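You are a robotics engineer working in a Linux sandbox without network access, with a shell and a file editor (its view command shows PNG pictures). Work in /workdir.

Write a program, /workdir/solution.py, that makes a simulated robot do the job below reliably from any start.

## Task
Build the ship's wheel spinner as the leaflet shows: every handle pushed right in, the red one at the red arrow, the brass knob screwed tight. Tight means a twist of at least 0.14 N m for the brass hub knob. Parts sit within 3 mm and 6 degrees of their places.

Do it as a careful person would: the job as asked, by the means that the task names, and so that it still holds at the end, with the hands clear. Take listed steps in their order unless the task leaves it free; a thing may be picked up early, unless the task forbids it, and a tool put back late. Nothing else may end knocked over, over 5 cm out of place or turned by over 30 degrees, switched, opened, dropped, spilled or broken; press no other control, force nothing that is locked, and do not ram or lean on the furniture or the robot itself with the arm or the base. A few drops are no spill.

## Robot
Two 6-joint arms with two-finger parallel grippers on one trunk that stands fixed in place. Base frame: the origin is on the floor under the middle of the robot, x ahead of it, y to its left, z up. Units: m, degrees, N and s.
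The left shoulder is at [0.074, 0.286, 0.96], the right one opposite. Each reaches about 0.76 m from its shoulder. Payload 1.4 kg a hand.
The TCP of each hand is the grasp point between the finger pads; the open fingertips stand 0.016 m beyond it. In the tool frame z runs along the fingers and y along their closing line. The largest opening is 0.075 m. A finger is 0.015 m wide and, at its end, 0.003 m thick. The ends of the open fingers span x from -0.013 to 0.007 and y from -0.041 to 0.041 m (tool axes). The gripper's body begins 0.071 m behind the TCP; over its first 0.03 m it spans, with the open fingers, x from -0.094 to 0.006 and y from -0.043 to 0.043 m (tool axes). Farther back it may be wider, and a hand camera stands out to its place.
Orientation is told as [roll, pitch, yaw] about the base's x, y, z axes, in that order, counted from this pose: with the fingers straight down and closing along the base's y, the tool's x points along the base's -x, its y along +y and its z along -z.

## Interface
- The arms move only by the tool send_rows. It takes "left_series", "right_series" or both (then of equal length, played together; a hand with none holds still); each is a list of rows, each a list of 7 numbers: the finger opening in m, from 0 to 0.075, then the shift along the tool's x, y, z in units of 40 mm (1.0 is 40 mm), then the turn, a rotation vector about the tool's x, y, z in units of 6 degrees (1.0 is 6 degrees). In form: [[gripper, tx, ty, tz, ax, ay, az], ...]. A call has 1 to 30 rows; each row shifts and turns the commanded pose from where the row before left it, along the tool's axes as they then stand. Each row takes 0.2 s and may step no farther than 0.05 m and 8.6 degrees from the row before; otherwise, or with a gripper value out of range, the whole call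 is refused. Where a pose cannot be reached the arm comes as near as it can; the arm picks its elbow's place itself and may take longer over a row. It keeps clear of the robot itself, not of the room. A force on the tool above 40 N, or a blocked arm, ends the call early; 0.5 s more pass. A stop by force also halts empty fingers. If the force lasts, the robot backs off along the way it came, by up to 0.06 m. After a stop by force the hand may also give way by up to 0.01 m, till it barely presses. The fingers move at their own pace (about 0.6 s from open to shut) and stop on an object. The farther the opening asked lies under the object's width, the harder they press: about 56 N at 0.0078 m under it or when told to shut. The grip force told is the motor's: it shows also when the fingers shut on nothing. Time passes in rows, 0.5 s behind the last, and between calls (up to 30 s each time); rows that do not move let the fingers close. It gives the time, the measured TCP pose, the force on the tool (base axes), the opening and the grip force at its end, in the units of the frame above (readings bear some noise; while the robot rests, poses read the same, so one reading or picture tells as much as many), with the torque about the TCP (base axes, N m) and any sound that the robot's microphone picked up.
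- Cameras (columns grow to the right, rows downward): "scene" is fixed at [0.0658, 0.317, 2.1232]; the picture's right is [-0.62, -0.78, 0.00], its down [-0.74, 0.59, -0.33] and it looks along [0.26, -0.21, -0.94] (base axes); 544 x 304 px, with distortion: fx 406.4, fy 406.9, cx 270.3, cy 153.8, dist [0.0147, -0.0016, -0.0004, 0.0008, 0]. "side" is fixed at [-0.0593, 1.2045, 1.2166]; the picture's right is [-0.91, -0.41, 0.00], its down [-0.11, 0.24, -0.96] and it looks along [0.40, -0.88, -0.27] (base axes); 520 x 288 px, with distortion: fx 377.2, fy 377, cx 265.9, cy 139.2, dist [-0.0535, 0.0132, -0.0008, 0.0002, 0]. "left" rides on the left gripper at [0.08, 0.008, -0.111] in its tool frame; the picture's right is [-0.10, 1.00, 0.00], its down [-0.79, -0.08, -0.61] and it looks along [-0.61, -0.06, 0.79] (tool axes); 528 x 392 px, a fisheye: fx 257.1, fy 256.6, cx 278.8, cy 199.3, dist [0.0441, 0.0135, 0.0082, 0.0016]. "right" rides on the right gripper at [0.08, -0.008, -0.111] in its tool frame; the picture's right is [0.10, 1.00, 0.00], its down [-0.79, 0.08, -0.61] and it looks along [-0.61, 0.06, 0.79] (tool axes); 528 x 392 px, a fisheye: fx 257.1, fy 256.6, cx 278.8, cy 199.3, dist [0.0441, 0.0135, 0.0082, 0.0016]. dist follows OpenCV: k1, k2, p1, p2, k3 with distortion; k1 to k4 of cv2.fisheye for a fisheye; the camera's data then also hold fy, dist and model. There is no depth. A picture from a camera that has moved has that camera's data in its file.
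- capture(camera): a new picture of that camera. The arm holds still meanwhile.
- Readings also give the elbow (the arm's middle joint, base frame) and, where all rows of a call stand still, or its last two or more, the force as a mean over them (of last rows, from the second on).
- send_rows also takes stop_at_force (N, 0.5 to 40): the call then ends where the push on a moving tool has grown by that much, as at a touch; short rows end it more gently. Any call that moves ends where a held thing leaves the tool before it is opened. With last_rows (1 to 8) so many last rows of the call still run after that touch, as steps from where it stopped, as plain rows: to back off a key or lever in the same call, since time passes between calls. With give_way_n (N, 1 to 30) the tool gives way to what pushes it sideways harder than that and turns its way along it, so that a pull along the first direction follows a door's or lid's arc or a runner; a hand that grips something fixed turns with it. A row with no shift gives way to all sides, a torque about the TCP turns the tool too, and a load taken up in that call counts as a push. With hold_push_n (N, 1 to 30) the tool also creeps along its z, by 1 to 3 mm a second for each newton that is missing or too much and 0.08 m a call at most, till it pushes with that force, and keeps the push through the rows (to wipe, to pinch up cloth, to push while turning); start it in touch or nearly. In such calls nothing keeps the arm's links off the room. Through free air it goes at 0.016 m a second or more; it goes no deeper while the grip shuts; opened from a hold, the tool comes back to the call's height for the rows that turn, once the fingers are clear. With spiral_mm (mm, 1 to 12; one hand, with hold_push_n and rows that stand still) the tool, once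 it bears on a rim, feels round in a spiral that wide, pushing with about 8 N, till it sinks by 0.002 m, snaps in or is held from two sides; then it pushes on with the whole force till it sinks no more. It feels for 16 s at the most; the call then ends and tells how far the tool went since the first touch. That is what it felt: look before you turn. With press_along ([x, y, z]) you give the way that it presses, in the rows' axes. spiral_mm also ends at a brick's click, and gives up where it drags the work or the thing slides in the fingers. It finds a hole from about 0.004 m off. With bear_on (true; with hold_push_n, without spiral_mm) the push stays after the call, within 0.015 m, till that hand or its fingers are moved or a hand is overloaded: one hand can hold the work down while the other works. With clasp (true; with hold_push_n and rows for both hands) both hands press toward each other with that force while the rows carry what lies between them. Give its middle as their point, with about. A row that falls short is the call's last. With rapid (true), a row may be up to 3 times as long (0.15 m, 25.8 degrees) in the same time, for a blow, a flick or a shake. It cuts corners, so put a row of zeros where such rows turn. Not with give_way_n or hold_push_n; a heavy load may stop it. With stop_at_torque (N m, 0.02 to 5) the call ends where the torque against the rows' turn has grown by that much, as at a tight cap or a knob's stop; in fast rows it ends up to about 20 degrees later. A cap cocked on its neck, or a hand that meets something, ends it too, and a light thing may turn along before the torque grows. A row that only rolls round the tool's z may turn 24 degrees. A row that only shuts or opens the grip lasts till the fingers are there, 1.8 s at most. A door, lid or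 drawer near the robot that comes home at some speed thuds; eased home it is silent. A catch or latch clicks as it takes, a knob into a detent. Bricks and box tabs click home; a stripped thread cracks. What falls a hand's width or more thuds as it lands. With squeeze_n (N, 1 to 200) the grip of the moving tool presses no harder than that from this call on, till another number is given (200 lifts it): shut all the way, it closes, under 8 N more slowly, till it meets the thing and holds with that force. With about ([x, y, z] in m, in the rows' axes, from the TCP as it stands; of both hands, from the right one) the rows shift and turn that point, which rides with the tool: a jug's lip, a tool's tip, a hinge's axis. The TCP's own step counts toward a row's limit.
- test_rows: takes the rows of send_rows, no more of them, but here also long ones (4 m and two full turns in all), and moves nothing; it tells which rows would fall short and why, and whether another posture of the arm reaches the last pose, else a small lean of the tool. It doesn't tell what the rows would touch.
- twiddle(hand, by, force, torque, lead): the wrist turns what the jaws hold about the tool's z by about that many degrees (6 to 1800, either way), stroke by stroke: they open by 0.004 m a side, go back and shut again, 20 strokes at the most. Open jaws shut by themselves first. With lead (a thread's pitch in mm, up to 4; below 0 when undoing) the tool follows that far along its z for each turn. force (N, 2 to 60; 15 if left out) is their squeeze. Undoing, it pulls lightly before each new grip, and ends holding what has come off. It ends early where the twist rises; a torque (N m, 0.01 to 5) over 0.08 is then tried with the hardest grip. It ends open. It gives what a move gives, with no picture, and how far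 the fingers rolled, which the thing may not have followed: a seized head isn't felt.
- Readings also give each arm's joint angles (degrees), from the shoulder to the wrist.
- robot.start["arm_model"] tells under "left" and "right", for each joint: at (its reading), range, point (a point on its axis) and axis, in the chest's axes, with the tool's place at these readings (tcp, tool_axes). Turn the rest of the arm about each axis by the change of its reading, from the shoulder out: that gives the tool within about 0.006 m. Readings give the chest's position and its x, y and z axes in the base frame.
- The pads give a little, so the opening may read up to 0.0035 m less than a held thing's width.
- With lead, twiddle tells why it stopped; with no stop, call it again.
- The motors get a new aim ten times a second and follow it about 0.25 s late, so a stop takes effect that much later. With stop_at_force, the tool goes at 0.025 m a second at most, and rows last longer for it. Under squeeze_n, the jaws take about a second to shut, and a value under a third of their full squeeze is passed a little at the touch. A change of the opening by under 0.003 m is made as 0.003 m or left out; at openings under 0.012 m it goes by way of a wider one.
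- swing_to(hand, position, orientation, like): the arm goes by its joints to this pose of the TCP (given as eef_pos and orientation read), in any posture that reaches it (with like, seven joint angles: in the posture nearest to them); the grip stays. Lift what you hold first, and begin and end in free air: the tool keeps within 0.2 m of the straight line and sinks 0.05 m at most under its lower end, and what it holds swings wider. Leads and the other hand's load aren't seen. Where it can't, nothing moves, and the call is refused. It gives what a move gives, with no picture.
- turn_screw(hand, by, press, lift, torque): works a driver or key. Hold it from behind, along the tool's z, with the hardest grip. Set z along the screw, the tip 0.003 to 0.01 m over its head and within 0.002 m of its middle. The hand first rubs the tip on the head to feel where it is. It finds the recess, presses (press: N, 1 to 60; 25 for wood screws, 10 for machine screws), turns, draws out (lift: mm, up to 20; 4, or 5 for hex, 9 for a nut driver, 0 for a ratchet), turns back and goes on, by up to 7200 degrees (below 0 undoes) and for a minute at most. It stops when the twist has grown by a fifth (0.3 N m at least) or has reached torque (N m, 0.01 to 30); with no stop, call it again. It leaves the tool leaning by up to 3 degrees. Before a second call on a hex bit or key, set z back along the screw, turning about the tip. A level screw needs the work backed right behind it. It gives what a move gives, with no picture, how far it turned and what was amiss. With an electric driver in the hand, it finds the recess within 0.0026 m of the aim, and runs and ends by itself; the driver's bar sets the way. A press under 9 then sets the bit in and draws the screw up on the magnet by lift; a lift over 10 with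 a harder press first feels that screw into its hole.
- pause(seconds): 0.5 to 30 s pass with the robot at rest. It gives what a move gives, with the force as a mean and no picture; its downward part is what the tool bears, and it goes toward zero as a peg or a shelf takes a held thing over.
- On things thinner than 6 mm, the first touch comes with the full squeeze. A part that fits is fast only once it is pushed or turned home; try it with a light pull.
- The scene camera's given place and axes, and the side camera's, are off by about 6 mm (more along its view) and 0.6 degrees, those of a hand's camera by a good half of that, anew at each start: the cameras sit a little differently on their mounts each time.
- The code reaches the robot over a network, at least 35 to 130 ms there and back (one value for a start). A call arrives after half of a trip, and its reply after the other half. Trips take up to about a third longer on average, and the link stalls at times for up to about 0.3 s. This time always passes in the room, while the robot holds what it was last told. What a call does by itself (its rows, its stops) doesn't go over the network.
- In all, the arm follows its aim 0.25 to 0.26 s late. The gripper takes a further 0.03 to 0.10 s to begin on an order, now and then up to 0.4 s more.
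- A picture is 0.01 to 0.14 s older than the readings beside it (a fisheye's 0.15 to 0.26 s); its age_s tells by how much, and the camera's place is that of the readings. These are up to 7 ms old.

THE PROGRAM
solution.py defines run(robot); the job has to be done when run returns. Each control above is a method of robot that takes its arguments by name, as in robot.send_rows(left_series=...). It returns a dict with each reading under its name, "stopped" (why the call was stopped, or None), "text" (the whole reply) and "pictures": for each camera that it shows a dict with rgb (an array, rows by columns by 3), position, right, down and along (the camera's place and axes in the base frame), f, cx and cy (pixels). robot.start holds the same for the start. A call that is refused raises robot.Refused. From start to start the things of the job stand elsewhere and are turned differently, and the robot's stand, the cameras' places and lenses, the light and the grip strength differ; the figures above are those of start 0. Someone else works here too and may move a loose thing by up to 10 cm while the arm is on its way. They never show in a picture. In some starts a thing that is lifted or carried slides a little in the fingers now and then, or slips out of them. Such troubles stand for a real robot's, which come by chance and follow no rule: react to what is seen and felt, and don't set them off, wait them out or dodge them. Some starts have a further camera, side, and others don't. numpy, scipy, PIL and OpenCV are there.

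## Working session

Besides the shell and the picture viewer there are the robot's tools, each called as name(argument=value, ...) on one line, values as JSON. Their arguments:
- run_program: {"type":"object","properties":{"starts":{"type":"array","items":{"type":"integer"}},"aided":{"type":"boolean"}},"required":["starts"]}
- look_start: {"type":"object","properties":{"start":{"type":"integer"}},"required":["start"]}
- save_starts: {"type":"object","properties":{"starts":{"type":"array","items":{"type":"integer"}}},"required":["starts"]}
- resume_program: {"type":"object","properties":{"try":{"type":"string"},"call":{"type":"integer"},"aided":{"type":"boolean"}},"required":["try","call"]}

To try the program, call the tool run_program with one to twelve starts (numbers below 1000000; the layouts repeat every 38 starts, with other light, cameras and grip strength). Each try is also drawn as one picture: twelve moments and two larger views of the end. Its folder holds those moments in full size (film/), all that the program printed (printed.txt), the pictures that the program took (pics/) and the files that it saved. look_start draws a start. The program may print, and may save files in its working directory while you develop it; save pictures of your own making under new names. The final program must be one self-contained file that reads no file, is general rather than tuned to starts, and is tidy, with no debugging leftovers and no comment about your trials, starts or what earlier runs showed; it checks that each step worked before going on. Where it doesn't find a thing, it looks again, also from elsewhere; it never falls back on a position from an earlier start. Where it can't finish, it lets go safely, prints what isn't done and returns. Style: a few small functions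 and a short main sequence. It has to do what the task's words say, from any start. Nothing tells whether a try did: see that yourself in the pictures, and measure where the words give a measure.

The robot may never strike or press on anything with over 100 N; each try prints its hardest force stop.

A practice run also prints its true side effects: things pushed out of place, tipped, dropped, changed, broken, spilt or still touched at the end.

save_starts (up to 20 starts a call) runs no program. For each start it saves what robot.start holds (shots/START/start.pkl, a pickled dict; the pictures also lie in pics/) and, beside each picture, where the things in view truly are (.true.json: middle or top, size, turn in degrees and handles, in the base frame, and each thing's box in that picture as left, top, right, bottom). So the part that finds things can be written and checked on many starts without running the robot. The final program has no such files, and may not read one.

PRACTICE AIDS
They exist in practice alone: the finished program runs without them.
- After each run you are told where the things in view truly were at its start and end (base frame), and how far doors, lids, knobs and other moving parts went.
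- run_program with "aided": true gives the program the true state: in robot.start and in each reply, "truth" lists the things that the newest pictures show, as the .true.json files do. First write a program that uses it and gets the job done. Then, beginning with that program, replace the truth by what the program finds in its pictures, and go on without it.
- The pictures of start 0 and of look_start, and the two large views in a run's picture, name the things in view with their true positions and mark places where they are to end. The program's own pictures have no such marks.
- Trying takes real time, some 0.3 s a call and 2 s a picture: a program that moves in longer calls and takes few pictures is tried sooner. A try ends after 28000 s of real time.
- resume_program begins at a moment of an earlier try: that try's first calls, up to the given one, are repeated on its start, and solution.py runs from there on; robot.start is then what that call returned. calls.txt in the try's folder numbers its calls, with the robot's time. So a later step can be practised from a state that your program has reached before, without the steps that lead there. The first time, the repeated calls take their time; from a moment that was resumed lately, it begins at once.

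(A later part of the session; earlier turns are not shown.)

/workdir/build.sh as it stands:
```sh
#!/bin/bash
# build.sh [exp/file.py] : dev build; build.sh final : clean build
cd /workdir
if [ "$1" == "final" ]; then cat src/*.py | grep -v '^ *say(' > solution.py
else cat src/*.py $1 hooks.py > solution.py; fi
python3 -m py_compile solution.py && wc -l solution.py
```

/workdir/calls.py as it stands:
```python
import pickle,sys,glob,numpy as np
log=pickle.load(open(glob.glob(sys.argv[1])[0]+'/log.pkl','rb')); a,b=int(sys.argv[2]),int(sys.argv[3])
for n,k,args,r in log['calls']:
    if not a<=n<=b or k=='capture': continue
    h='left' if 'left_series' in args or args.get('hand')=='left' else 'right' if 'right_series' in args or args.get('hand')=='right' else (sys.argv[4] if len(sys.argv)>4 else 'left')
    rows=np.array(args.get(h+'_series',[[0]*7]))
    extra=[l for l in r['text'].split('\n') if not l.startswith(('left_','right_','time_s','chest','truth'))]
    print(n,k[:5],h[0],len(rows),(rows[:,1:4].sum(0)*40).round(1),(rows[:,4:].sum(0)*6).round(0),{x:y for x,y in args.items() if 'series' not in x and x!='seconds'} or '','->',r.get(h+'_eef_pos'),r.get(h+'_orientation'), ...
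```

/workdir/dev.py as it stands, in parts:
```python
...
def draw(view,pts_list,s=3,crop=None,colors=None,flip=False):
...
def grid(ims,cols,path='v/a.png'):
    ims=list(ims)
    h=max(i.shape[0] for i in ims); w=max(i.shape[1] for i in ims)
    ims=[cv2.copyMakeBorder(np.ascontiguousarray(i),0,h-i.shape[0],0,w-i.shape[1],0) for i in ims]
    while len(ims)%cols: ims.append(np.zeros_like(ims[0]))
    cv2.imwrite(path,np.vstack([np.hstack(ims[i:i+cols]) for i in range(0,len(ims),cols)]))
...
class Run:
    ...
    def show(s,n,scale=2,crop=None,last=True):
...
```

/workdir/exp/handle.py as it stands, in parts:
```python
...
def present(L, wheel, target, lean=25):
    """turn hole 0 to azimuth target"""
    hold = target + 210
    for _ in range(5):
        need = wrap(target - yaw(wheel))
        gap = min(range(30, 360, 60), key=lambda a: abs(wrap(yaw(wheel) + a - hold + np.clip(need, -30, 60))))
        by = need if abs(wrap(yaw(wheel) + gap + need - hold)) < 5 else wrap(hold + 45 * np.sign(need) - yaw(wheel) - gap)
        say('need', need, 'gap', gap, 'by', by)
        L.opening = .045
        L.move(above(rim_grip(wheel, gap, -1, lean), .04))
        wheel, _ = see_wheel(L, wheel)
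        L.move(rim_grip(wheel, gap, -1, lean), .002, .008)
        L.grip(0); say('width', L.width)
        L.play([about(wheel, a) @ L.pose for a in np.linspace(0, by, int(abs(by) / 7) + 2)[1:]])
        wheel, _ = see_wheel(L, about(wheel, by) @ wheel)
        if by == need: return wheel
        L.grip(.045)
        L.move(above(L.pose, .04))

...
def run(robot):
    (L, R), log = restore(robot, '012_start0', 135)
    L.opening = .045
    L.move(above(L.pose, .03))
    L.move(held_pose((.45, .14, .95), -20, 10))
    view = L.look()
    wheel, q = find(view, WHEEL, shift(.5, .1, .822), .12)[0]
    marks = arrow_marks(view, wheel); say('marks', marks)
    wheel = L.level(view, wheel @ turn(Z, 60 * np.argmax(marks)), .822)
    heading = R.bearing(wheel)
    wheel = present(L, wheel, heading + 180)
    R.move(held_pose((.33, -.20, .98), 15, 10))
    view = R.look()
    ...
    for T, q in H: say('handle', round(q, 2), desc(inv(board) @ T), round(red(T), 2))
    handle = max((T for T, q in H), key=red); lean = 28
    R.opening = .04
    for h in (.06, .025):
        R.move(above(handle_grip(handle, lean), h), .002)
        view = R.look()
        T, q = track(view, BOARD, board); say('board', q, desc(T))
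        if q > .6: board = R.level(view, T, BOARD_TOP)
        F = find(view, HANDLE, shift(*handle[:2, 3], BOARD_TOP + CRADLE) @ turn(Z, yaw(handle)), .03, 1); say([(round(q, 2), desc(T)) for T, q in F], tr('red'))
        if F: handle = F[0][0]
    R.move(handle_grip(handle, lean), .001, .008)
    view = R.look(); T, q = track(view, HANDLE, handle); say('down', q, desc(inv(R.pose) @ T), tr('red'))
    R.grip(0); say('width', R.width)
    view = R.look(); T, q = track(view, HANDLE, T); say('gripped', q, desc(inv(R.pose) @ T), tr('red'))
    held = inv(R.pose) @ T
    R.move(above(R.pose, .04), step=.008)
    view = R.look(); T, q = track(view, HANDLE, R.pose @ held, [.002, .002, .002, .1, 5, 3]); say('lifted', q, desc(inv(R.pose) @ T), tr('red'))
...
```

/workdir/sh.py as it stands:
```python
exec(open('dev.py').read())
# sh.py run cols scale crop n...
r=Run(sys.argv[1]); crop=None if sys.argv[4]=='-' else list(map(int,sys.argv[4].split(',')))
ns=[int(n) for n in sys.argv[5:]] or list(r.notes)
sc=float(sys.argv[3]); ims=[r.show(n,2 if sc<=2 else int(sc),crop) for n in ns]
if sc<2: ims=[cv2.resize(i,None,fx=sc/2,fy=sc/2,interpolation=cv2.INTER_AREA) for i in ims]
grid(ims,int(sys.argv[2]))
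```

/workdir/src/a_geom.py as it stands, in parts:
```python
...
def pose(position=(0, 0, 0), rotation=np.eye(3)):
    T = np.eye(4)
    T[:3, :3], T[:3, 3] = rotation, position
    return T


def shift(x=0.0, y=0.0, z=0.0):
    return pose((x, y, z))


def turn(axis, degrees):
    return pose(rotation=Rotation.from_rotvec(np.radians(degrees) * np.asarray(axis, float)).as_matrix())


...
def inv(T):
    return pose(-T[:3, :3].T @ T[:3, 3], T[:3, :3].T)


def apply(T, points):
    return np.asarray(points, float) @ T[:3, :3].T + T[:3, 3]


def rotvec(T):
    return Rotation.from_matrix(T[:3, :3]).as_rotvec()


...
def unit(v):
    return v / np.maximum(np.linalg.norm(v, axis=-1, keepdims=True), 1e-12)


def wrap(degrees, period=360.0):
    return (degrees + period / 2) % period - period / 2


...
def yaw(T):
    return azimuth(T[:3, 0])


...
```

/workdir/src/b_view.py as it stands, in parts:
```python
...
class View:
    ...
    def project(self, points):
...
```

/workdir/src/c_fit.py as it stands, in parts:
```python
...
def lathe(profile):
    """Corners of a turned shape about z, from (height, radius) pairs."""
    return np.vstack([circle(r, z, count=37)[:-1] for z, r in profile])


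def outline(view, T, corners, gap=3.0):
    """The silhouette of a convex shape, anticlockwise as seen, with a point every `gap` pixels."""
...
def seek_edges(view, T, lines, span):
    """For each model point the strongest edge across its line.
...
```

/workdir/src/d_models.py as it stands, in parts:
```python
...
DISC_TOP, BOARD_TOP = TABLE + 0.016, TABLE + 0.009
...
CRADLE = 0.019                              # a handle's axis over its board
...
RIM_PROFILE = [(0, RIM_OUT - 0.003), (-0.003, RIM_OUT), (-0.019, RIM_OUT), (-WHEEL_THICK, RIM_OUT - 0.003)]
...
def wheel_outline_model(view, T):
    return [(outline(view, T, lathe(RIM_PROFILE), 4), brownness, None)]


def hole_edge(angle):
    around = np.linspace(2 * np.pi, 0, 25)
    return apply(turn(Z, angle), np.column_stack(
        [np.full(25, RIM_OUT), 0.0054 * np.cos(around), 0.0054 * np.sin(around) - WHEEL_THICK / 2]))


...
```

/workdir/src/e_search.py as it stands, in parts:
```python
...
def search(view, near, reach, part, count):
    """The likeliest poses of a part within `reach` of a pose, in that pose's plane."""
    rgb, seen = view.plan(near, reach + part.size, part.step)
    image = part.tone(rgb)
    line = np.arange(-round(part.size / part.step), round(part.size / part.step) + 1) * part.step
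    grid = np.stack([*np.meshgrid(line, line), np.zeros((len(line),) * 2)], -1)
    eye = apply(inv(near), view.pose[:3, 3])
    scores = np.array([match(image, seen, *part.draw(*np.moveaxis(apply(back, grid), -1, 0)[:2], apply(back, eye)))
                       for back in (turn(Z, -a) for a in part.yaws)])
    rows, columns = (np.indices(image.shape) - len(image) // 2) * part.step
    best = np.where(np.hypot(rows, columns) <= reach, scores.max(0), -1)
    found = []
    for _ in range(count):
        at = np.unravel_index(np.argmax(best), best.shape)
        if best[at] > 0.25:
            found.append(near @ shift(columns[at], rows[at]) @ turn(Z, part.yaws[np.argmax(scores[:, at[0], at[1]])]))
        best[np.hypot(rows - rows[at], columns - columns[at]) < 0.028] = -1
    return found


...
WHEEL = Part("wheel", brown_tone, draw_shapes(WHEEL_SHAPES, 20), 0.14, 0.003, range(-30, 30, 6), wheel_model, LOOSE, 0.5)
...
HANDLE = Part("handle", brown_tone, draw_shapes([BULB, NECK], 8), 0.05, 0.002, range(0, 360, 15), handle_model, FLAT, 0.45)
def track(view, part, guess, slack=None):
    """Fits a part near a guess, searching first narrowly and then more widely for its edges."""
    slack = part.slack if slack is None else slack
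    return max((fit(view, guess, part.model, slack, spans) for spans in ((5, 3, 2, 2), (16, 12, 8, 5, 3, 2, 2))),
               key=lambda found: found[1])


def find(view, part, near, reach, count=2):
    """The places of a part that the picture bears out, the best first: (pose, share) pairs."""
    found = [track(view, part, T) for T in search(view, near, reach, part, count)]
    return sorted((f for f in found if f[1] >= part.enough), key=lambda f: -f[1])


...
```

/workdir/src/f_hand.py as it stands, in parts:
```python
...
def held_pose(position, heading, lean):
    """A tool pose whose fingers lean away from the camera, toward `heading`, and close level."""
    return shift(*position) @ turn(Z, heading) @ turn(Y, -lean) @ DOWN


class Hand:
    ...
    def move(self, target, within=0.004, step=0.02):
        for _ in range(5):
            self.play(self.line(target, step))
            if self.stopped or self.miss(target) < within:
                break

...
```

```bash
cd /workdir; cat runs/018_start0/log.txt | cut -c1-220
```

```text
#5 marks [0.4272 0.0897 0.4288 0.4174 0.4064 0.    ]
#5 need 109.54364033845758 gap 270 by 94.54364033845758
#8   send_rows stopped: stopped in row 1 (left hand): the force on the tool passed its limit at 40 N (the readings are from after the stop); the commanded pose is now the measured one
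#10 left wheel 0.84 [534.   82.7 829.5] tilt [0.8 0.5] yaw 112.6 ([0.52, 0.093, 0.811], -72.0, 0) ([0.52, 0.093, 0.797], -84.0, 0)
#12   send_rows stopped: stopped in row 2 (left hand): the force on the tool passed its limit at 40 N (the readings are from after the stop); the commanded pose is now the measured one
#13   send_rows stopped: stopped in row 3 (left hand): the force on the tool passed its limit at 40 N (the readings are from after the stop); the commanded pose is now the measured one
#13 width 0.0216
#16 left wheel 0.74 [527.4  76.9 820.7] tilt [-2.9 -0.9] yaw -148.1 ([0.518, 0.079, 0.811], 28.0, 2) ([0.518, 0.078, 0.797], -5.0, 0)
#18 need 8.249803019927185 gap 210 by 8.249803019927185
#21 left wheel 0.81 [523.9  73.7 822.2] tilt [1.4 0.5] yaw -152.9 ([0.518, 0.078, 0.811], 23.0, 0) ([0.518, 0.078, 0.797], -5.0, 0)
#26 width 0.0216
#29 left wheel 0.73 [524.6  72.2 822.4] tilt [-0.3 -0.3] yaw -144.9 ([0.519, 0.079, 0.811], 32.0, 1) ([0.519, 0.079, 0.797], -5.0, 0)
#32 handle 0.86 [-23.2  64.1  19. ] tilt [-0.  0.] yaw 90.5 0.41
#32 handle 0.82 [-80.9  64.1  19. ] tilt [-0. -0.] yaw 90.3 0.36
#32 handle 0.82 [ 35.1 -61.1  19. ] tilt [0. 0.] yaw 90.0 0.43
#32 handle 0.82 [35.4 64.4 19. ] tilt [-0. -0.] yaw 89.8 0.42
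#32 handle 0.81 [-80.8 -61.   19. ] tilt [ 0. -0.] yaw 90.7 0.41
#32 handle 0.79 [-22.4 -60.8  19. ] tilt [0. 0.] yaw 90.2 1.2
#32 handle 0.66 [-22.5 -86.9  19. ] tilt [-0.  0.] yaw -89.6 1.2
#35 board 0.9694656488549618 [ 512.5 -221.6  764.6] tilt [-1.6  0.6] yaw -2.7
#35 [(np.float64(0.7), '[ 488.4 -279.5  788. ] tilt [-0. -0.] yaw 88.2')] ([0.49, -0.277, 0.788], 178.0, 90)
#38 board 0.979381443298969 [ 513.2 -217.1  768.7] tilt [-0.  -0.1] yaw -2.5
#38 [(np.float64(0.45), '[ 488.5 -289.4  788. ] tilt [0. 0.] yaw -94.0')] ([0.49, -0.277, 0.788], 178.0, 90)
#45 down 0.3595505617977528 [21.4  4.9 20.7] tilt [ -0.6 -26.6] yaw 29.3 ([0.49, -0.277, 0.788], 178.0, 90)
#46 width 0.0
#48 gripped 0.4 [21.4  6.  21.5] tilt [ -0.4 -26.5] yaw 26.8 ([0.49, -0.277, 0.788], 178.0, 90)
#51 lifted 0.11688311688311688 [22.5  4.3 22.3] tilt [  0.9 -28.9] yaw 28.8 ([0.49, -0.277, 0.788], 178.0, 90)
#59 right wheel 0.38 [534.4  80.2 819.6] tilt [-1.3 -1. ] yaw -152.9 ([0.519, 0.079, 0.811], 32.0, 0) ([0.519, 0.079, 0.797], -5.0, 0)
#59 [-117.4 -263.4   56. ] tilt [-0.6  0.8] yaw -124.1 ([0.49, -0.277, 0.788], 178.0, 90)
#66 right wheel 0.34 [533.3  74.8 820.7] tilt [-1.3 -2.2] yaw -153.0 ([0.519, 0.079, 0.811], 32.0, 0) ([0.519, 0.079, 0.797], -5.0, 0)
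#66 [-110.9 -251.1   55.2] tilt [-1.8  1.3] yaw -121.4 ([0.49, -0.277, 0.788], 178.0, 90)
#73 right wheel 0.39 [531.3  84.3 817.8] tilt [-0.3 -1. ] yaw -150.8 ([0.519, 0.079, 0.811], 32.0, 0) ([0.519, 0.079, 0.797], -5.0, 0)
#73 [-105.9 -238.    52.8] tilt [-2.3  1.8] yaw -119.0 ([0.49, -0.277, 0.788], 178.0, 90)
#80 right wheel 0.4 [530.9  78.6 820.3] tilt [-1.7 -1.3] yaw -152.0 ([0.519, 0.079, 0.811], 32.0, 0) ([0.519, 0.079, 0.797], -5.0, 0)
#80 [ -99.8 -225.6   52.6] tilt [-3.3  2.3] yaw -116.4 ([0.49, -0.277, 0.788], 178.0, 90)
```

```bash
cd /workdir; python3 calls.py runs/018_start0 3 15 left 300 | grep -v pause | cut -c1-420; python3 sh.py runs/018_start0 3 1 - 5 10 16 35 38 45 59 66 80
```

```text
3 send_ l 1 [ 4.1 -1.1 -2.7] [0. 0. 0.]  -> [0.449, 0.1406, 0.9561] [-3.3, -13.4, -19.1] [7.3, -3.8, 1.9] [0.06, 0.0, 0.06] 0.0434 left joints allow a turn about the tool's z of: [120.0, -120.0]
6 send_ l 9 [-76.4  88.8 121.6] [ 15. -13.  47.]  -> [0.5959, 0.1254, 0.8718] [1.5, -29.5, -70.0] [-11.8, 1.8, -0.4] [0.05, -0.03, 0.08] 0.0434 left joints allow a turn about the tool's z of: [60.0, 0.0]
7 send_ l 1 [ 5.5 -0.8  7.1] [ 1.  1. -0.]  -> [0.5899, 0.1269, 0.8536] [-1.2, -28.3, -69.0] [-1.9, 0.5, -2.9] [0.05, -0.09, 0.04] 0.0434 left joints allow a turn about the tool's z of: [60.0, 0.0]
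8 send_ l 1 [-6.4  4.3 -7.2] [-1. -0.  0.]  -> [0.5838, 0.1313, 0.841] [-3.4, -25.6, -67.9] [-2.7, 1.3, -4.1] [0.03, 0.08, 0.01] 0.0434 left joints allow a turn about the tool's z of: [60.0, 0.0] stops so far: 1, the hardest at 40 N stopped in row 1 (left hand): the force on the tool passed its limit at 40 N (the readings are from after the stop); the commanded pose is now the measured one
11 send_ l 3 [-7.6  8.4 20.9] [-3. -2. -1.]  -> [0.6073, 0.1156, 0.8409] [1.4, -29.4, -68.5] [-6.3, 2.8, 1.5] [-0.03, -0.01, -0.04] 0.0433 left joints allow a turn about the tool's z of: [70.0, 0.0] stops so far: 1, the hardest at 40 N
12 send_ l 2 [ 9.  -4.9  6.8] [ 1.  2. -1.]  -> [0.594, 0.1208, 0.8144] [-3.1, -27.3, -65.7] [-0.5, -0.6, 1.7] [-0.08, -0.08, -0.07] 0.0459 left joints allow a turn about the tool's z of: [70.0, 0.0] stops so far: 2, the hardest at 40 N stopped in row 2 (left hand): the force on the tool passed its limit at 40 N (the readings are from after the stop); the commanded pose is now the measured one
13 send_ l 3 [0. 0. 0.] [-0. -0. -0.]  -> [0.5976, 0.1228, 0.8072] [-2.0, -27.0, -66.8] [8.0, -2.2, 1.0] [-0.02, -0.24, 0.05] 0.0216 left joints allow a turn about the tool's z of: [70.0, 0.0] stops so far: 3, the hardest at 40 N stopped in row 3 (left hand): the force on the tool passed its limit at 40 N (the readings are from after the stop); the commanded pose is now the measured one
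14 send_ l 14 [109.2 -28.9 -51. ] [-39.  -3. -86.]  -> [0.4822, 0.1449, 0.802] [-2.6, -22.5, 27.4] [9.4, -4.5, -6.4] [0.3, 0.14, 0.02] 0.0216 left joints allow a turn about the tool's z of: [170.0, -70.0] stops so far: 3, the hardest at 40 N
```

View /workdir/v/a.png

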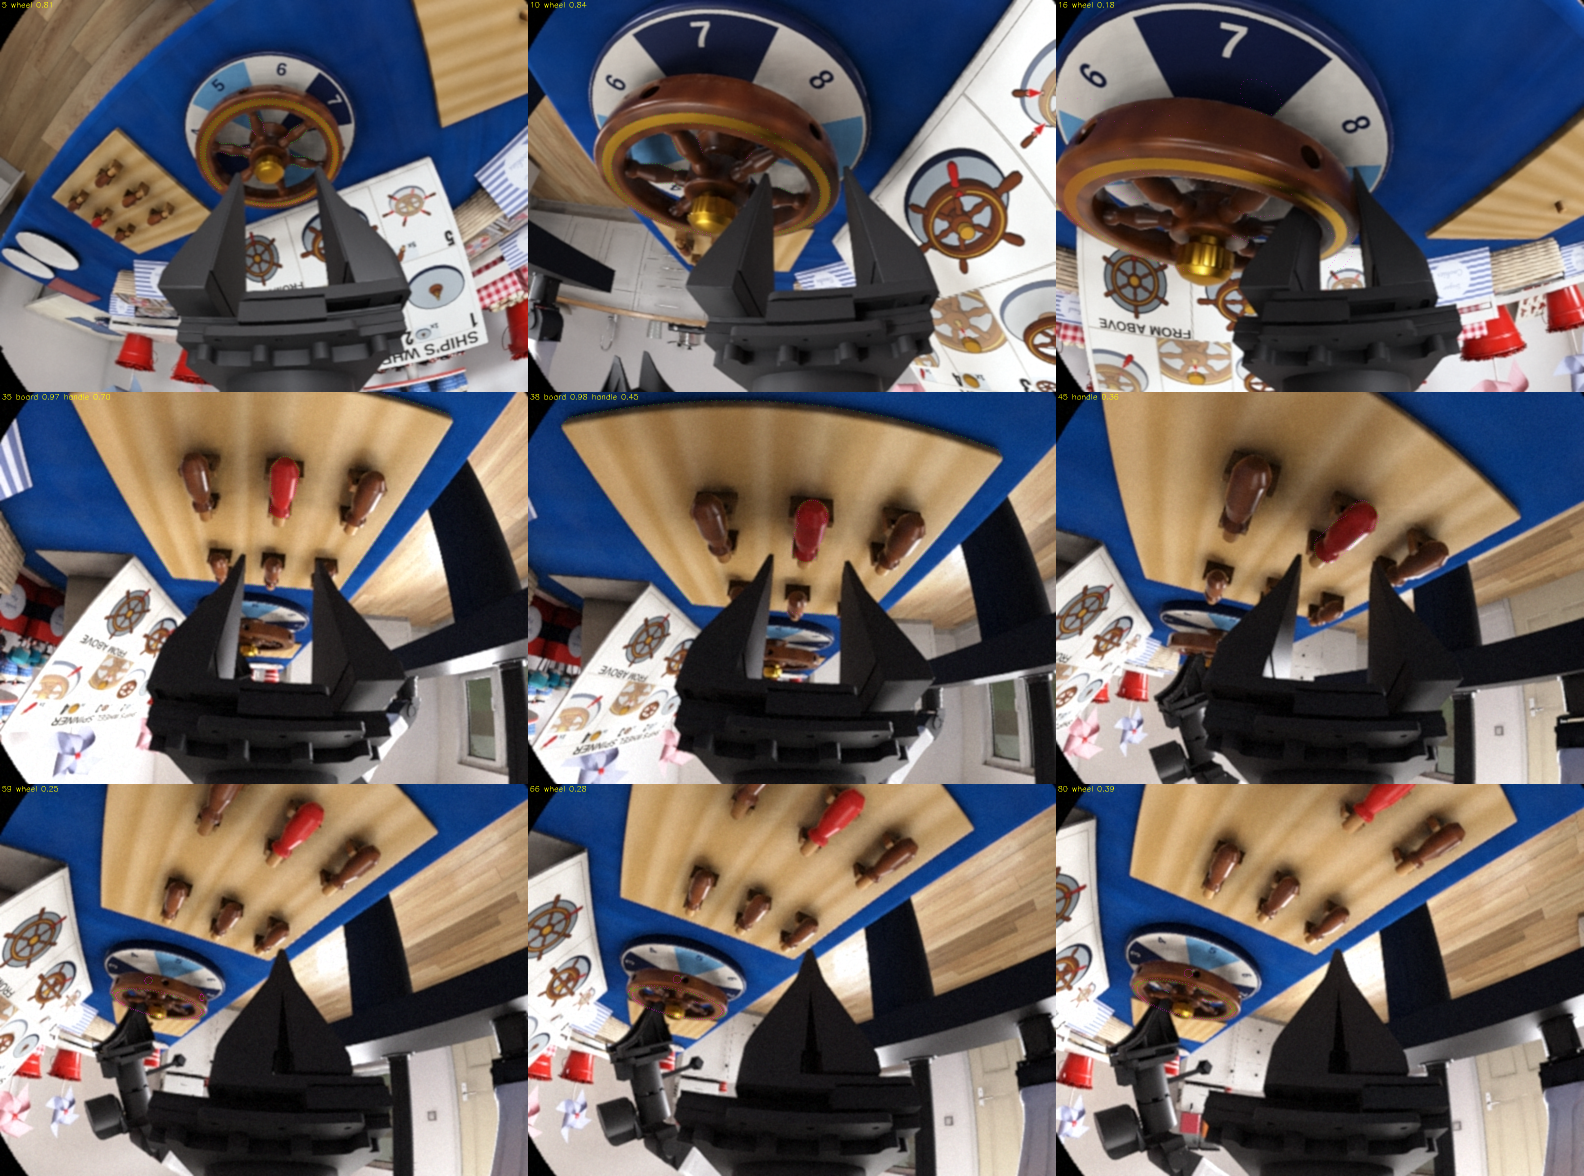

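```bash
cd /workdir; python3 - <<'E'
p='/workdir/exp/handle.py'; s=open(p).read()
s=s.replace('''        gap = min(range(30, 360, 60), key=lambda a: abs(wrap(yaw(wheel) + a - hold + np.clip(need, -30, 60))))
        by = need if abs(wrap(yaw(wheel) + gap + need - hold)) < 5 else wrap(hold + 45 * np.sign(need) - yaw(wheel) - gap)
''','''        if need > 15: need -= 360
        gap = min(range(30, 360, 60), key=lambda a: abs(wrap(yaw(wheel) + a - hold + max(need, -50))))
        by = need if need > -80 and abs(wrap(yaw(wheel) + gap + need - hold)) < 5 else wrap(hold - 10 - yaw(wheel) - gap)
''').replace('lean=25','lean=20').replace('range(5)','range(7)')
s=s.replace('''    L.move(held_pose((.45, .14, .95), -20, 10))''','''    L.opening = .075
    L.move(held_pose((.52, .093, .822), -24, 20) @ shift(-.026, 0, -.123))''')
s=s.replace('''F = find(view, HANDLE, shift(*handle[:2, 3], BOARD_TOP + CRADLE) @ turn(Z, yaw(handle)), .03, 1)''','''F = [track(view, HANDLE, shift(*handle[:2, 3], BOARD_TOP + CRADLE) @ turn(Z, yaw(handle)))]''')
open(p,'w').write(s)
E
./build.sh exp/handle.py
```

```text
744 solution.py
```

resume_program(try="016_start0", call=280, aided=true)

```text
start 0: the program ran to its end; ended at 507 s after 60 calls; force stops 0; side effects: wheel rim is still touched; wheel handle is still touched; picture: runs/019_start0/film.png
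truly, at the start (base frame, m): numbered spinner base middle [0.515, 0.097, 0.797], turned -84.0 degrees; ship wheel middle [0.475, 0.397, 0.78], turned -86.0 degrees; wheel handle middle [0.432, -0.152, 0.788], turned 172.0 degrees; wheel handle middle [0.432, -0.277, 0.788], turned 172.0 degrees; wheel handle middle [0.49, -0.152, 0.788], turned 172.0 degrees; red wheel handle middle [0.49, -0.277, 0.788], turned 172.0 degrees; wheel handle middle [0.548, -0.152, 0.788], turned 172.0 degrees; wheel handle middle [0.548, -0.277, 0.788], turned 172.0 degrees; brass hub knob middle [0.625, -0.181, 0.781], turned -116.0 degrees; handle board middle [0.512, -0.215, 0.773], turned -90.0 degrees
truly, at the end (base frame, m): numbered spinner base middle [0.52, 0.096, 0.797], turned -84.0 degrees; ship wheel middle [0.52, 0.096, 0.811], turned -144.0 degrees; wheel handle middle [0.357, -0.119, 0.788], turned 11.0 degrees; wheel handle middle [0.38, -0.242, 0.788], turned -170.0 degrees; wheel handle middle [0.414, -0.108, 0.788], turned 11.0 degrees; red wheel handle middle [0.393, 0.008, 0.809], turned -44.0 degrees; wheel handle middle [0.471, -0.1, 0.788], turned 10.0 degrees; wheel handle middle [0.494, -0.225, 0.788], turned -169.0 degrees; brass hub knob middle [0.52, 0.096, 0.836], turned -36.0 degrees; handle board middle [0.448, -0.172, 0.773], turned -80.0 degrees; spinner leaflet middle [0.77, 0.08, 0.893], turned -90.0 degrees; wheel board middle [0.499, 0.446, 0.771], turned -89.0 degrees; striped menu card middle [0.744, 0.456, 0.802], turned -55.0 degrees; wrapped lifebuoy biscuit middle [0.903, 0.356, 0.831], turned -54.0 degrees; wrapped whale biscuit middle [0.905, 0.357, 0.813], turned -56.0 degrees; wrapped sailboat biscuit middle [0.835, 0.453,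 0.795], turned -56.0 degrees
calls 60 cpu 13 robot time 506.8
```

```bash
cd /workdir; cat runs/019_start0/log.txt | grep -v '^#[0-9]* handle' | cut -c1-220
```

```text
#5 marks [0.4395 0.4581 0.4065 0.4044 0.4128 1.3221]
#5 need -69.81701992492367 gap 210 by -69.81701992492367
#8 left wheel 0.82 [529.5  95.2 821.1] tilt [ 0.5 -1.7] yaw -70.2 ([0.52, 0.094, 0.811], -74.0, 0) ([0.521, 0.093, 0.797], -84.0, 0)
#11 width 0.0217
#14 left wheel 0.72 [527.9  90.7 826.7] tilt [-1.3 -0. ] yaw -140.0 ([0.521, 0.094, 0.812], -144.0, 2) ([0.52, 0.093, 0.797], -84.0, 0)
#21 board 1.0 [ 522.  -217.4  766.6] tilt [-1.3 -2.1] yaw -2.6
#21 [(np.float64(0.47), '[ 492.8 -306.2  788. ] tilt [-0. -0.] yaw -90.7')] ([0.49, -0.277, 0.788], 178.0, 90)
#24 board 1.0 [ 518.9 -215.6  769.2] tilt [ 0.  -0.1] yaw -2.6
#24 [(np.float64(0.43), '[ 492.4 -305.4  788. ] tilt [-0.  0.] yaw -92.4')] ([0.49, -0.277, 0.788], 178.0, 90)
#30 down 0.5205479452054794 [-7.4 -1.7 12.7] tilt [ -0.1 -26.6] yaw -177.7 ([0.49, -0.277, 0.788], 178.0, 90)
#31 width 0.0253
#33 gripped 0.4375 [-6.4 -1.  12.7] tilt [  0.3 -26.8] yaw -178.5 ([0.49, -0.277, 0.788], 0.0, 90)
#36 lifted 0.4375 [-5.  -1.4 13.7] tilt [  0.4 -29.9] yaw -178.0 ([0.491, -0.275, 0.82], -64.0, 81)
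#44 right wheel 0.82 [520.2 105.6 828.3] tilt [1.7 2.4] yaw -144.1 ([0.52, 0.096, 0.811], -144.0, 2) ([0.52, 0.096, 0.797], -84.0, 0)
#44 [-22.  -23.2  53. ] tilt [-2.8 -1.1] yaw 4.4 ([0.396, -0.029, 0.863], -37.0, 61)
#51 right wheel 0.82 [520.7 102.9 822.3] tilt [ 0.3 -0.5] yaw -144.1 ([0.52, 0.096, 0.811], -144.0, 2) ([0.52, 0.096, 0.797], -84.0, 0)
#51 [-18.1   0.4  19.6] tilt [0.1 0.6] yaw -0.0 ([0.382, -0.008, 0.829], -42.0, 62)
#57 right wheel 0.69 [523.2 103.6 822.4] tilt [ 0.7 -0. ] yaw -147.5 ([0.52, 0.096, 0.811], -144.0, 2) ([0.52, 0.096, 0.797], -84.0, 0)
#57 [-17.6  -7.1   0. ] tilt [-0.5  0.5] yaw 3.4 ([0.385, -0.006, 0.809], -41.0, 62)
#60 right wheel 0.7 [522.  104.7 828.2] tilt [4.7 0.9] yaw -152.8 ([0.52, 0.096, 0.811], -144.0, 2) ([0.52, 0.096, 0.797], -84.0, 0)
#60 [ -3.  -14.2  -1.9] tilt [-4.5  1. ] yaw 5.6 ([0.393, 0.008, 0.809], -44.0, 61)
```

```bash
cd /workdir; cat > tt.py <<'E'
import pickle,sys,glob
log=pickle.load(open(glob.glob(sys.argv[1])[0]+'/log.pkl','rb')); last=None
for n in log['notes']:
    t=[(t['centre'],t['yaw'],t['tilt']) for t in n['truth'] or [] if t['name'].startswith(sys.argv[2])]
    if t and t!=last: print(n['tag'],t); last=t
E
python3 tt.py runs/019_start0 'handle board'; python3 calls.py runs/019_start0 34 60 right 200 | grep -v pause | cut -c1-300 | sed 's/right joints allow.*\]//'; python3 sh.py runs/019_start0 3 1 - 30 36 44 51 57 60
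```

```text
(5, 'left') [([0.512, -0.215, 0.773], -90.0, 0)]
(33, 'right') [([0.513, -0.215, 0.773], -90.0, 0)]
(36, 'right') [([0.513, -0.216, 0.796], -89.0, 9)]
(44, 'right') [([0.448, -0.172, 0.773], -80.0, 0)]
34 send_ r 6 [-18.4   2.4 -35.4] [ 0.  0. -0.]  -> [0.4937, -0.2937, 0.834] [3.8, -27.4, -94.2] [1.3, -0.4, -7.0] [-0.14, -0.14, 0.03] 0.0255 
37 send_ r 3 [-18.4   2.4 -35.4] [ 0.  0. -0.]  -> [0.4951, -0.294, 0.8716] [4.0, -27.4, -94.4] [-0.9, 0.2, -7.4] [-0.17, -0.13, 0.05] 0.0256 
38 send_ r 20 [140.1 169.1 -89.8] [ -63.   -1. -119.]  -> [0.4127, -0.0058, 0.8882] [-3.3, -31.0, 42.7] [-3.3, -3.7, -1.1] [0.09, -0.11, -0.08] 0.0155 
39 send_ r 1 [2.5 1.  7.3] [-0.  0. -0.]  -> [0.4116, -0.0051, 0.8799] [-2.9, -30.3, 43.1] [-3.8, -3.0, 0.4] [-0.05, -0.04, 0.0] 0.0155 
40 send_ r 1 [-2.1 -0.7  0.4] [ 0. -0.  0.]  -> [0.413, -0.0054, 0.8794] [-3.1, -30.6, 43.1] [3.8, 3.1, 1.1] [-0.09, 0.07, -0.06] 0.0155 
41 send_ r 1 [-1.6  0.4 -0.5] [-0. -0.  0.]  -> [0.4142, -0.0035, 0.8803] [-3.1, -31.1, 43.2] [4.8, 4.4, -1.1] [-0.07, 0.07, 0.01] 0.0155 
42 send_ r 1 [ 0.7 -0.2 -0.8] [0. 0. 0.]  -> [0.4135, -0.0029, 0.8809] [-3.1, -30.9, 43.3] [-2.8, -2.4, -1.4] [0.04, -0.04, 0.03] 0.0155 
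45 send_ r 3 [13.  24.3 29.7] [-0.  1.  5.]  -> [0.4015, 0.0155, 0.8498] [0.7, -30.0, 37.4] [-1.0, -2.1, 0.5] [0.02, 0.03, 0.1] 0.0155 
46 send_ r 1 [-0.2  1.7  2. ] [ 0. -0.  0.]  -> [0.4003, 0.0176, 0.8467] [0.3, -29.9, 37.4] [1.7, 0.5, 0.0] [-0.08, 0.08, 0.06] 0.0155 
47 send_ r 1 [-1.5 -0.6 -0.8] [-0. -0.  0.]  -> [0.4021, 0.0188, 0.8481] [0.4, -30.3, 37.2] [-2.9, -3.0, 0.1] [0.04, -0.02, 0.05] 0.0155 
48 send_ r 1 [ 1.1 -0.5 -0.7] [-0.  0. -0.]  -> [0.4026, 0.0183, 0.8483] [0.4, -30.3, 37.1] [-1.5, -0.4, 0.7] [0.0, 0.03, 0.01] 0.0155 
49 send_ r 1 [ 1.2  0.2 -0.6] [-0.  0. -0.]  -> [0.401, 0.0178, 0.8468] [0.5, -30.0, 37.2] [-1.4, -1.4, -0.5] [0.02, -0.03, -0.04] 0.0155 
52 send_ r 2 [ 7.3 -0.6 18.6] [ 0. -1. -0.]  -> [0.4045, 0.0182, 0.8286] [0.5, -30.4, 36.9] [-1.4, -0.4, 2.6] [-0.06, 0.07, -0.03] 0.0155 
53 send_ r 1 [0.7 1.3 1.3] [-0. -0. -0.]  -> [0.4042, 0.0202, 0.8269] [0.3, -30.9, 37.3] [0.9, 1.0, 3.0] [-0.03, 0.07, -0.01] 0.0155 
54 send_ r 1 [ 0.7 -0.4 -0.7] [-0.  0.  0.]  -> [0.4041, 0.0203, 0.827] [0.4, -30.8, 37.3] [-3.6, -3.6, 1.0] [0.06, 0.02, 0.02] 0.0155 
55 send_ r 1 [ 0.7 -0.6 -0.6] [0. 0. 0.]  -> [0.4035, 0.0193, 0.8266] [0.4, -30.5, 37.3] [-2.2, -2.4, 0.3] [0.0, 0.0, -0.03] 0.0155 
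58 send_ r 1 [-12.1   6.5   7.3] [ 1. -1.  3.]  -> [0.4113, 0.0324, 0.8266] [1.2, -31.2, 33.9] [-6.0, -6.6, 1.0] [0.08, -0.03, 0.06] 0.0155 
```

View /workdir/v/a.png

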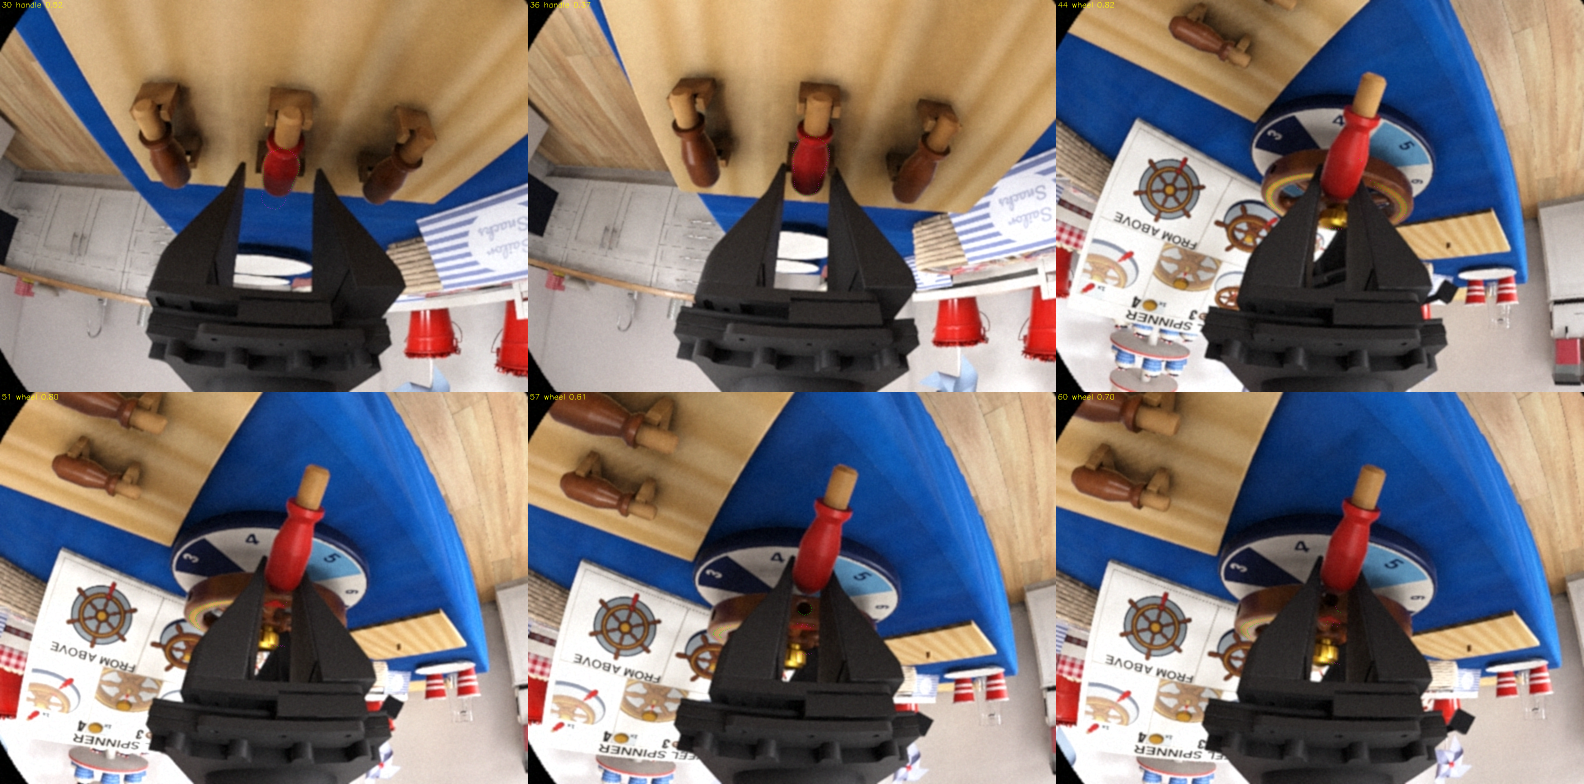

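```bash
cd /workdir; python3 - <<'E'
p='/workdir/src/e_search.py'; s=open(p).read()
s=s.replace('''    found = [track(view, part, T) for T in search(view, near, reach, part, count)]
    return sorted((f for f in found if f[1] >= part.enough), key=lambda f: -f[1])
''','''    found = []
    for T, share in sorted((track(view, part, T) for T in search(view, near, reach, part, count)), key=lambda f: -f[1]):
        if share >= part.enough and all(apart(T, other) > 0.035 for other, _ in found):
            found.append((T, share))
    return found
''')
open(p,'w').write(s)
p='/workdir/src/a_geom.py'; s=open(p).read()
s=s.replace('''def rotvec(T):''','''def apart(A, B):
    return np.hypot(*(A[:2, 3] - B[:2, 3]))


def rotvec(T):''')
open(p,'w').write(s)
E
./build.sh exp/handle.py
```

```text
751 solution.py
```

resume_program(try="016_start0", call=280, aided=true)

```text
start 0: the program ran to its end; ended at 504 s after 61 calls; force stops 0; side effects: wheel rim is still touched; wheel handle is still touched; picture: runs/020_start0/film.png
truly, at the start (base frame, m): numbered spinner base middle [0.515, 0.097, 0.797], turned -84.0 degrees; ship wheel middle [0.475, 0.397, 0.78], turned -86.0 degrees; wheel handle middle [0.432, -0.152, 0.788], turned 172.0 degrees; wheel handle middle [0.432, -0.277, 0.788], turned 172.0 degrees; wheel handle middle [0.49, -0.152, 0.788], turned 172.0 degrees; red wheel handle middle [0.49, -0.277, 0.788], turned 172.0 degrees; wheel handle middle [0.548, -0.152, 0.788], turned 172.0 degrees; wheel handle middle [0.548, -0.277, 0.788], turned 172.0 degrees; brass hub knob middle [0.625, -0.181, 0.781], turned -116.0 degrees; handle board middle [0.512, -0.215, 0.773], turned -90.0 degrees
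truly, at the end (base frame, m): numbered spinner base middle [0.52, 0.094, 0.797], turned -84.0 degrees; ship wheel middle [0.521, 0.094, 0.811], turned -143.0 degrees; wheel handle middle [0.432, -0.152, 0.788], turned 0.0 degrees; wheel handle middle [0.432, -0.277, 0.788], turned 0.0 degrees; wheel handle middle [0.49, -0.152, 0.788], turned 0.0 degrees; red wheel handle middle [0.427, 0.023, 0.811], turned -14.0 degrees; wheel handle middle [0.548, -0.152, 0.788], turned 0.0 degrees; wheel handle middle [0.548, -0.277, 0.788], turned 0.0 degrees; brass hub knob middle [0.52, 0.094, 0.836], turned -36.0 degrees; spinner leaflet middle [0.77, 0.08, 0.893], turned -90.0 degrees; handle board middle [0.512, -0.215, 0.773], turned -90.0 degrees; wheel board middle [0.499, 0.446, 0.771], turned -89.0 degrees; striped menu card middle [0.744, 0.456, 0.802], turned -55.0 degrees; wrapped lifebuoy biscuit middle [0.903, 0.356, 0.831], turned -54.0 degrees; wrapped whale biscuit middle [0.905, 0.357, 0.813], turned -56.0 degrees; wrapped sailboat biscuit middle [0.835, 0.453, 0.795], turned -56.0 degrees
calls 61 cpu 11 robot time 504.1
```

```bash
cd /workdir; cat runs/020_start0/log.txt | grep -v '^#[0-9]* handle' | tail -n +6 | cut -c1-220; python3 - <<'E'
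import pickle
print([n['tag'][0] for n in pickle.load(open('/workdir/runs/020_start0/log.pkl','rb'))['notes']])
E
```

```text
#20 board 0.9772727272727273 [ 512.1 -220.   764.5] tilt [-1.6  0.5] yaw -2.5
#20 [(np.float64(0.68), '[ 488.9 -278.3  788. ] tilt [-0.  0.] yaw 86.2')] ([0.49, -0.277, 0.788], 178.0, 90)
#24 board 0.9744897959183674 [ 513.3 -217.1  768.9] tilt [ 0.  -0.2] yaw -2.5
#24 [(np.float64(0.7), '[ 488.7 -277.9  788. ] tilt [-0.  0.] yaw 87.5')] ([0.49, -0.277, 0.788], 178.0, 90)
#31 down 0.7105263157894737 [-2.7  2.1 11.4] tilt [  0.2 -27. ] yaw -179.5 ([0.49, -0.277, 0.788], 178.0, 90)
#32 width 0.0164
#34 gripped 0.8421052631578947 [-2.9  0.3 11.2] tilt [ -0. -27.] yaw -179.8 ([0.491, -0.277, 0.788], -3.0, 90)
#37 lifted 0.9736842105263158 [-3.5  0.3 11.8] tilt [ -0.  -26.1] yaw -179.6 ([0.491, -0.277, 0.826], -3.0, 90)
#43 right wheel 0.86 [523.4 103.8 834.3] tilt [1.7 0.3] yaw -145.8 ([0.521, 0.094, 0.811], -143.0, 2) ([0.52, 0.094, 0.797], -84.0, 0)
#43 [-22.9 -28.2  50.8] tilt [-1.5  0.8] yaw 6.5 ([0.427, -0.01, 0.865], -77.0, 88)
#50 right wheel 0.86 [526.3 102.5 822.3] tilt [ 1.7 -0.5] yaw -145.8 ([0.521, 0.094, 0.811], -143.0, 2) ([0.52, 0.094, 0.797], -84.0, 0)
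#50 [-20.1   1.6  24.1] tilt [-1.   1.1] yaw -0.1 ([0.415, 0.015, 0.835], -72.0, 89)
#57 right wheel 0.6 [524.  100.5 825.3] tilt [ 0.8 -0.9] yaw -146.5 ([0.521, 0.094, 0.811], -143.0, 2) ([0.52, 0.094, 0.797], -84.0, 0)
#57 [-12.9  -1.2  -0.1] tilt [0.1 1.4] yaw 0.9 ([0.419, 0.018, 0.811], -56.0, 90)
#61 right wheel 0.68 [525.2 102.6 826. ] tilt [3.9 1.5] yaw -142.9 ([0.521, 0.094, 0.811], -143.0, 2) ([0.52, 0.094, 0.797], -84.0, 0)
#61 [-6.   5.8 -2.2] tilt [-3.8  1.1] yaw -3.7 ([0.427, 0.023, 0.811], -14.0, 91)
[4, 7, 13, 16, 20, 24, 31, 34, 37, 43, 50, 57, 61]
```

```bash
cd /workdir; cat > t13.py <<'E'
exec(open('dev.py').read())
r=Run(sys.argv[1]); ims=[]
for n in map(int,sys.argv[2:]):
    v=r.view(n); ims.append(draw(v,[],2,(120,70,420,280),flip=True)); ims.append(r.show(n,2,(120,70,420,280))[::-1,::-1])
grid(ims[::2]+ims[1::2],len(ims)//2)
E
python3 t13.py runs/020_start0 50 57 61
```

```text
(no output)
```

View /workdir/v/a.png

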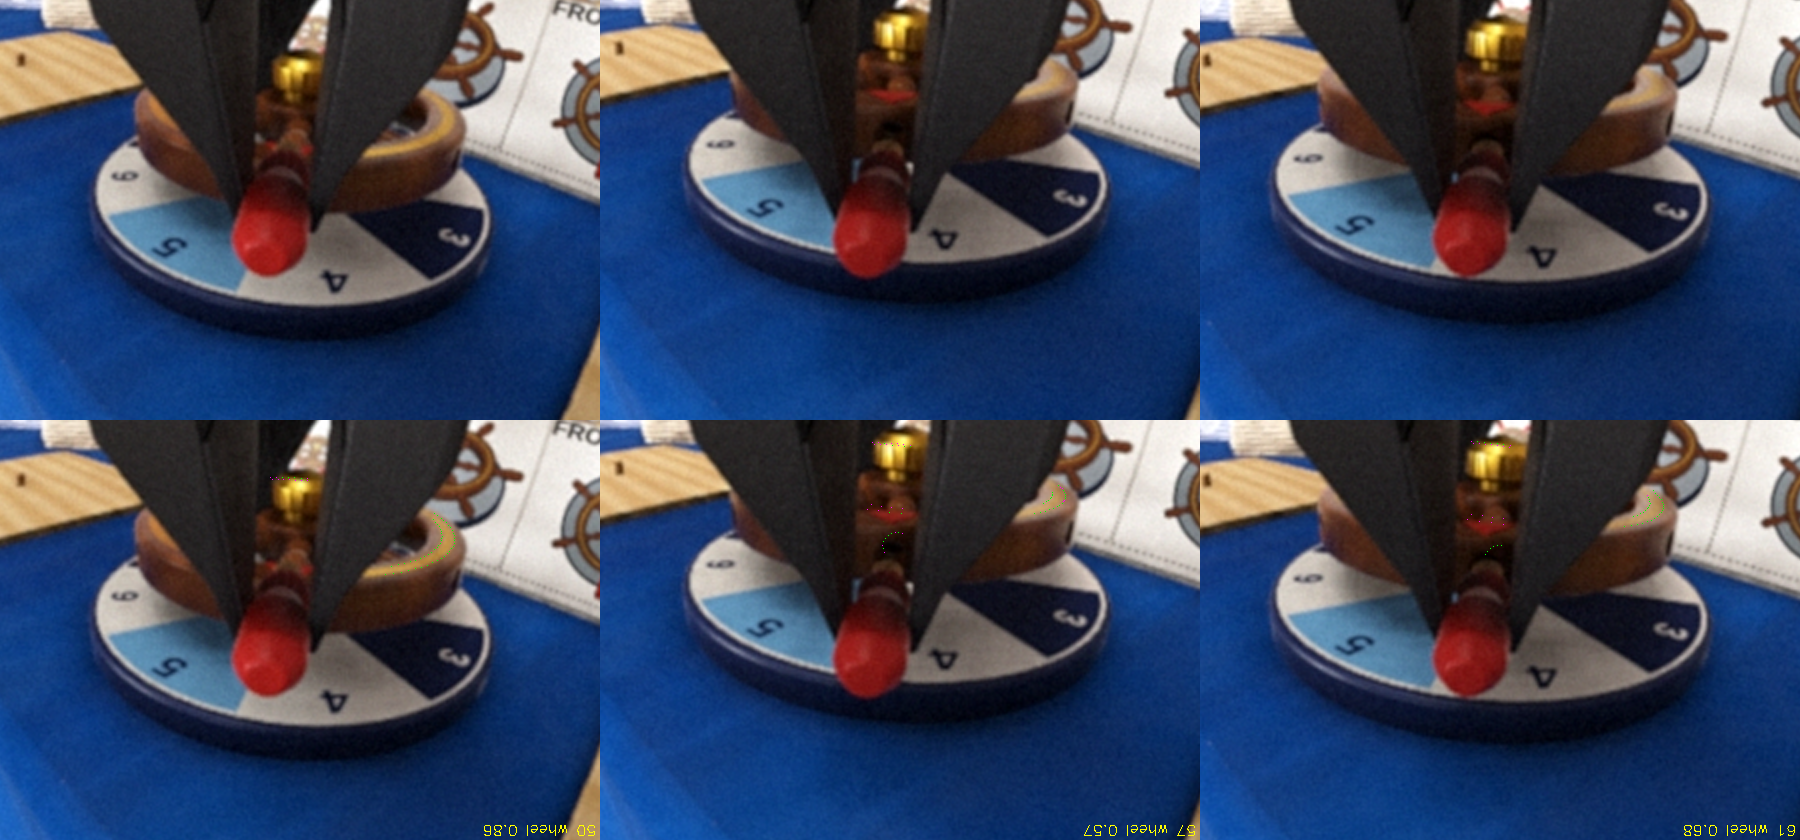

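```bash
cd /workdir; cat > t14.py <<'E'
exec(open('dev.py').read())
# residual of rim outline given inlay fit
for d,ns in (('runs/020_start0',(4,7,13,43,50)),('runs/018_start0',(10,16,21,29)),('runs/017_start0',(12,35)),('runs/012_start0',(16,23,37,43))):
  r=Run(d)
  for n in ns:
    v=r.view(n); w=[t for t in r.notes[n]['truth'] if t['name'].startswith('ship')][0]
    F=find(v,WHEEL,shift(*np.array(w['centre'])+[0,0,.011]),.03)
    if not F: continue
    W,q=F[0]
    p,e,nn,g=seek_edges(v,W,wheel_outline_model(v,W),3)
    m=np.sum((v.project(apply(W,p))-e)*nn,1)*np.linalg.norm(apply(W,p)-v.pose[:3,3],axis=1)/257*1e3
    eye=apply(inv(W),v.pose[:3,3]); c=unit(p[:,:2])@unit(eye[:2])
    print(d[5:8],n,round(q,2),'elev',np.degrees(np.arctan2(eye[2],np.hypot(*eye[:2]))).round(),[ (np.median(m[k&g]).round(2),int((k&g).sum()),int(k.sum())) for k in (c>.8,(c>.3)&(c<.8),abs(c)<.3,c<-.3) if (k&g).any()])
E
python3 t14.py | sed 's/np.float64//g'
```

```text
020 4 0.81 elev 56.0 [((0.66), 6, 6), ((0.85), 29, 29), ((1.19), 20, 22), ((1.43), 45, 46)]
020 7 0.83 elev 38.0 [((1.36), 27, 40), ((0.48), 30, 34), ((1.29), 20, 23), ((0.22), 33, 33)]
020 13 0.73 elev 26.0 [((1.35), 15, 54), ((0.78), 20, 26), ((1.12), 15, 20), ((0.62), 31, 36)]
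020 43 0.77 elev 22.0 [((1.77), 13, 29), ((1.07), 14, 14), ((0.82), 16, 18), ((-0.17), 4, 4)]
020 50 0.65 elev 17.0 [((1.92), 5, 15), ((1.72), 11, 22), ((0.8), 5, 6), ((2.44), 3, 5)]
018 10 0.85 elev 27.0 [((1.27), 15, 46), ((0.59), 30, 34), ((1.04), 19, 20), ((0.73), 28, 33)]
018 16 0.75 elev 18.0 [((0.98), 2, 60), ((1.21), 6, 19), ((0.28), 13, 16), ((-0.34), 18, 35)]
018 21 0.81 elev 34.0 [((1.38), 25, 44), ((0.59), 29, 36), ((1.05), 17, 23), ((0.7), 36, 40)]
018 29 0.72 elev 23.0 [((1.24), 6, 55), ((0.85), 17, 25), ((0.82), 15, 20), ((0.23), 22, 36)]
017 12 0.78 elev 40.0 [((0.75), 40, 52), ((0.54), 38, 43), ((0.91), 23, 30), ((0.69), 30, 32)]
017 35 0.84 elev 47.0 [((0.15), 24, 30), ((0.81), 37, 39), ((1.13), 18, 27), ((0.72), 37, 42)]
012 16 0.79 elev 44.0 [((1.05), 33, 44), ((0.9), 39, 40), ((1.11), 27, 27), ((0.54), 34, 36)]
012 23 0.68 elev 37.0 [((0.96), 27, 52), ((0.63), 38, 43), ((0.89), 13, 14), ((0.51), 35, 35)]
012 37 0.85 elev 38.0 [((1.1), 27, 52), ((0.93), 20, 29), ((1.15), 8, 11), ((0.22), 21, 42)]
012 43 0.85 elev 38.0 [((1.08), 31, 51), ((0.88), 24, 32), ((1.09), 8, 11), ((0.27), 28, 42)]
```

```bash
cd /workdir; cat > t15.py <<'E'
exec(open('dev.py').read())
ims=[]
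for d,n,crop in (('runs/018_start0',29,(20,70,200,200)),('runs/020_start0',13,(20,60,200,190)),('runs/020_start0',43,(170,110,350,240))):
    r=Run(d); v=r.view(n); w=[t for t in r.notes[n]['truth'] if t['name'].startswith('ship')][0]
    W,q=find(v,WHEEL,shift(*np.array(w['centre'])+[0,0,.011]),.03)[0]
    v.rgb=255*(v.rgb/255)**.7
    ims.append(draw(v,[v.project(apply(W,outline(v,W,lathe(RIM_PROFILE),6))),v.project(apply(W,np.vstack([hole_edge(a)[::2] for a in range(0,360,60)])))],4,crop,flip=True))
grid(ims,2)
E
python3 t15.py
```

```text
(no output)
```

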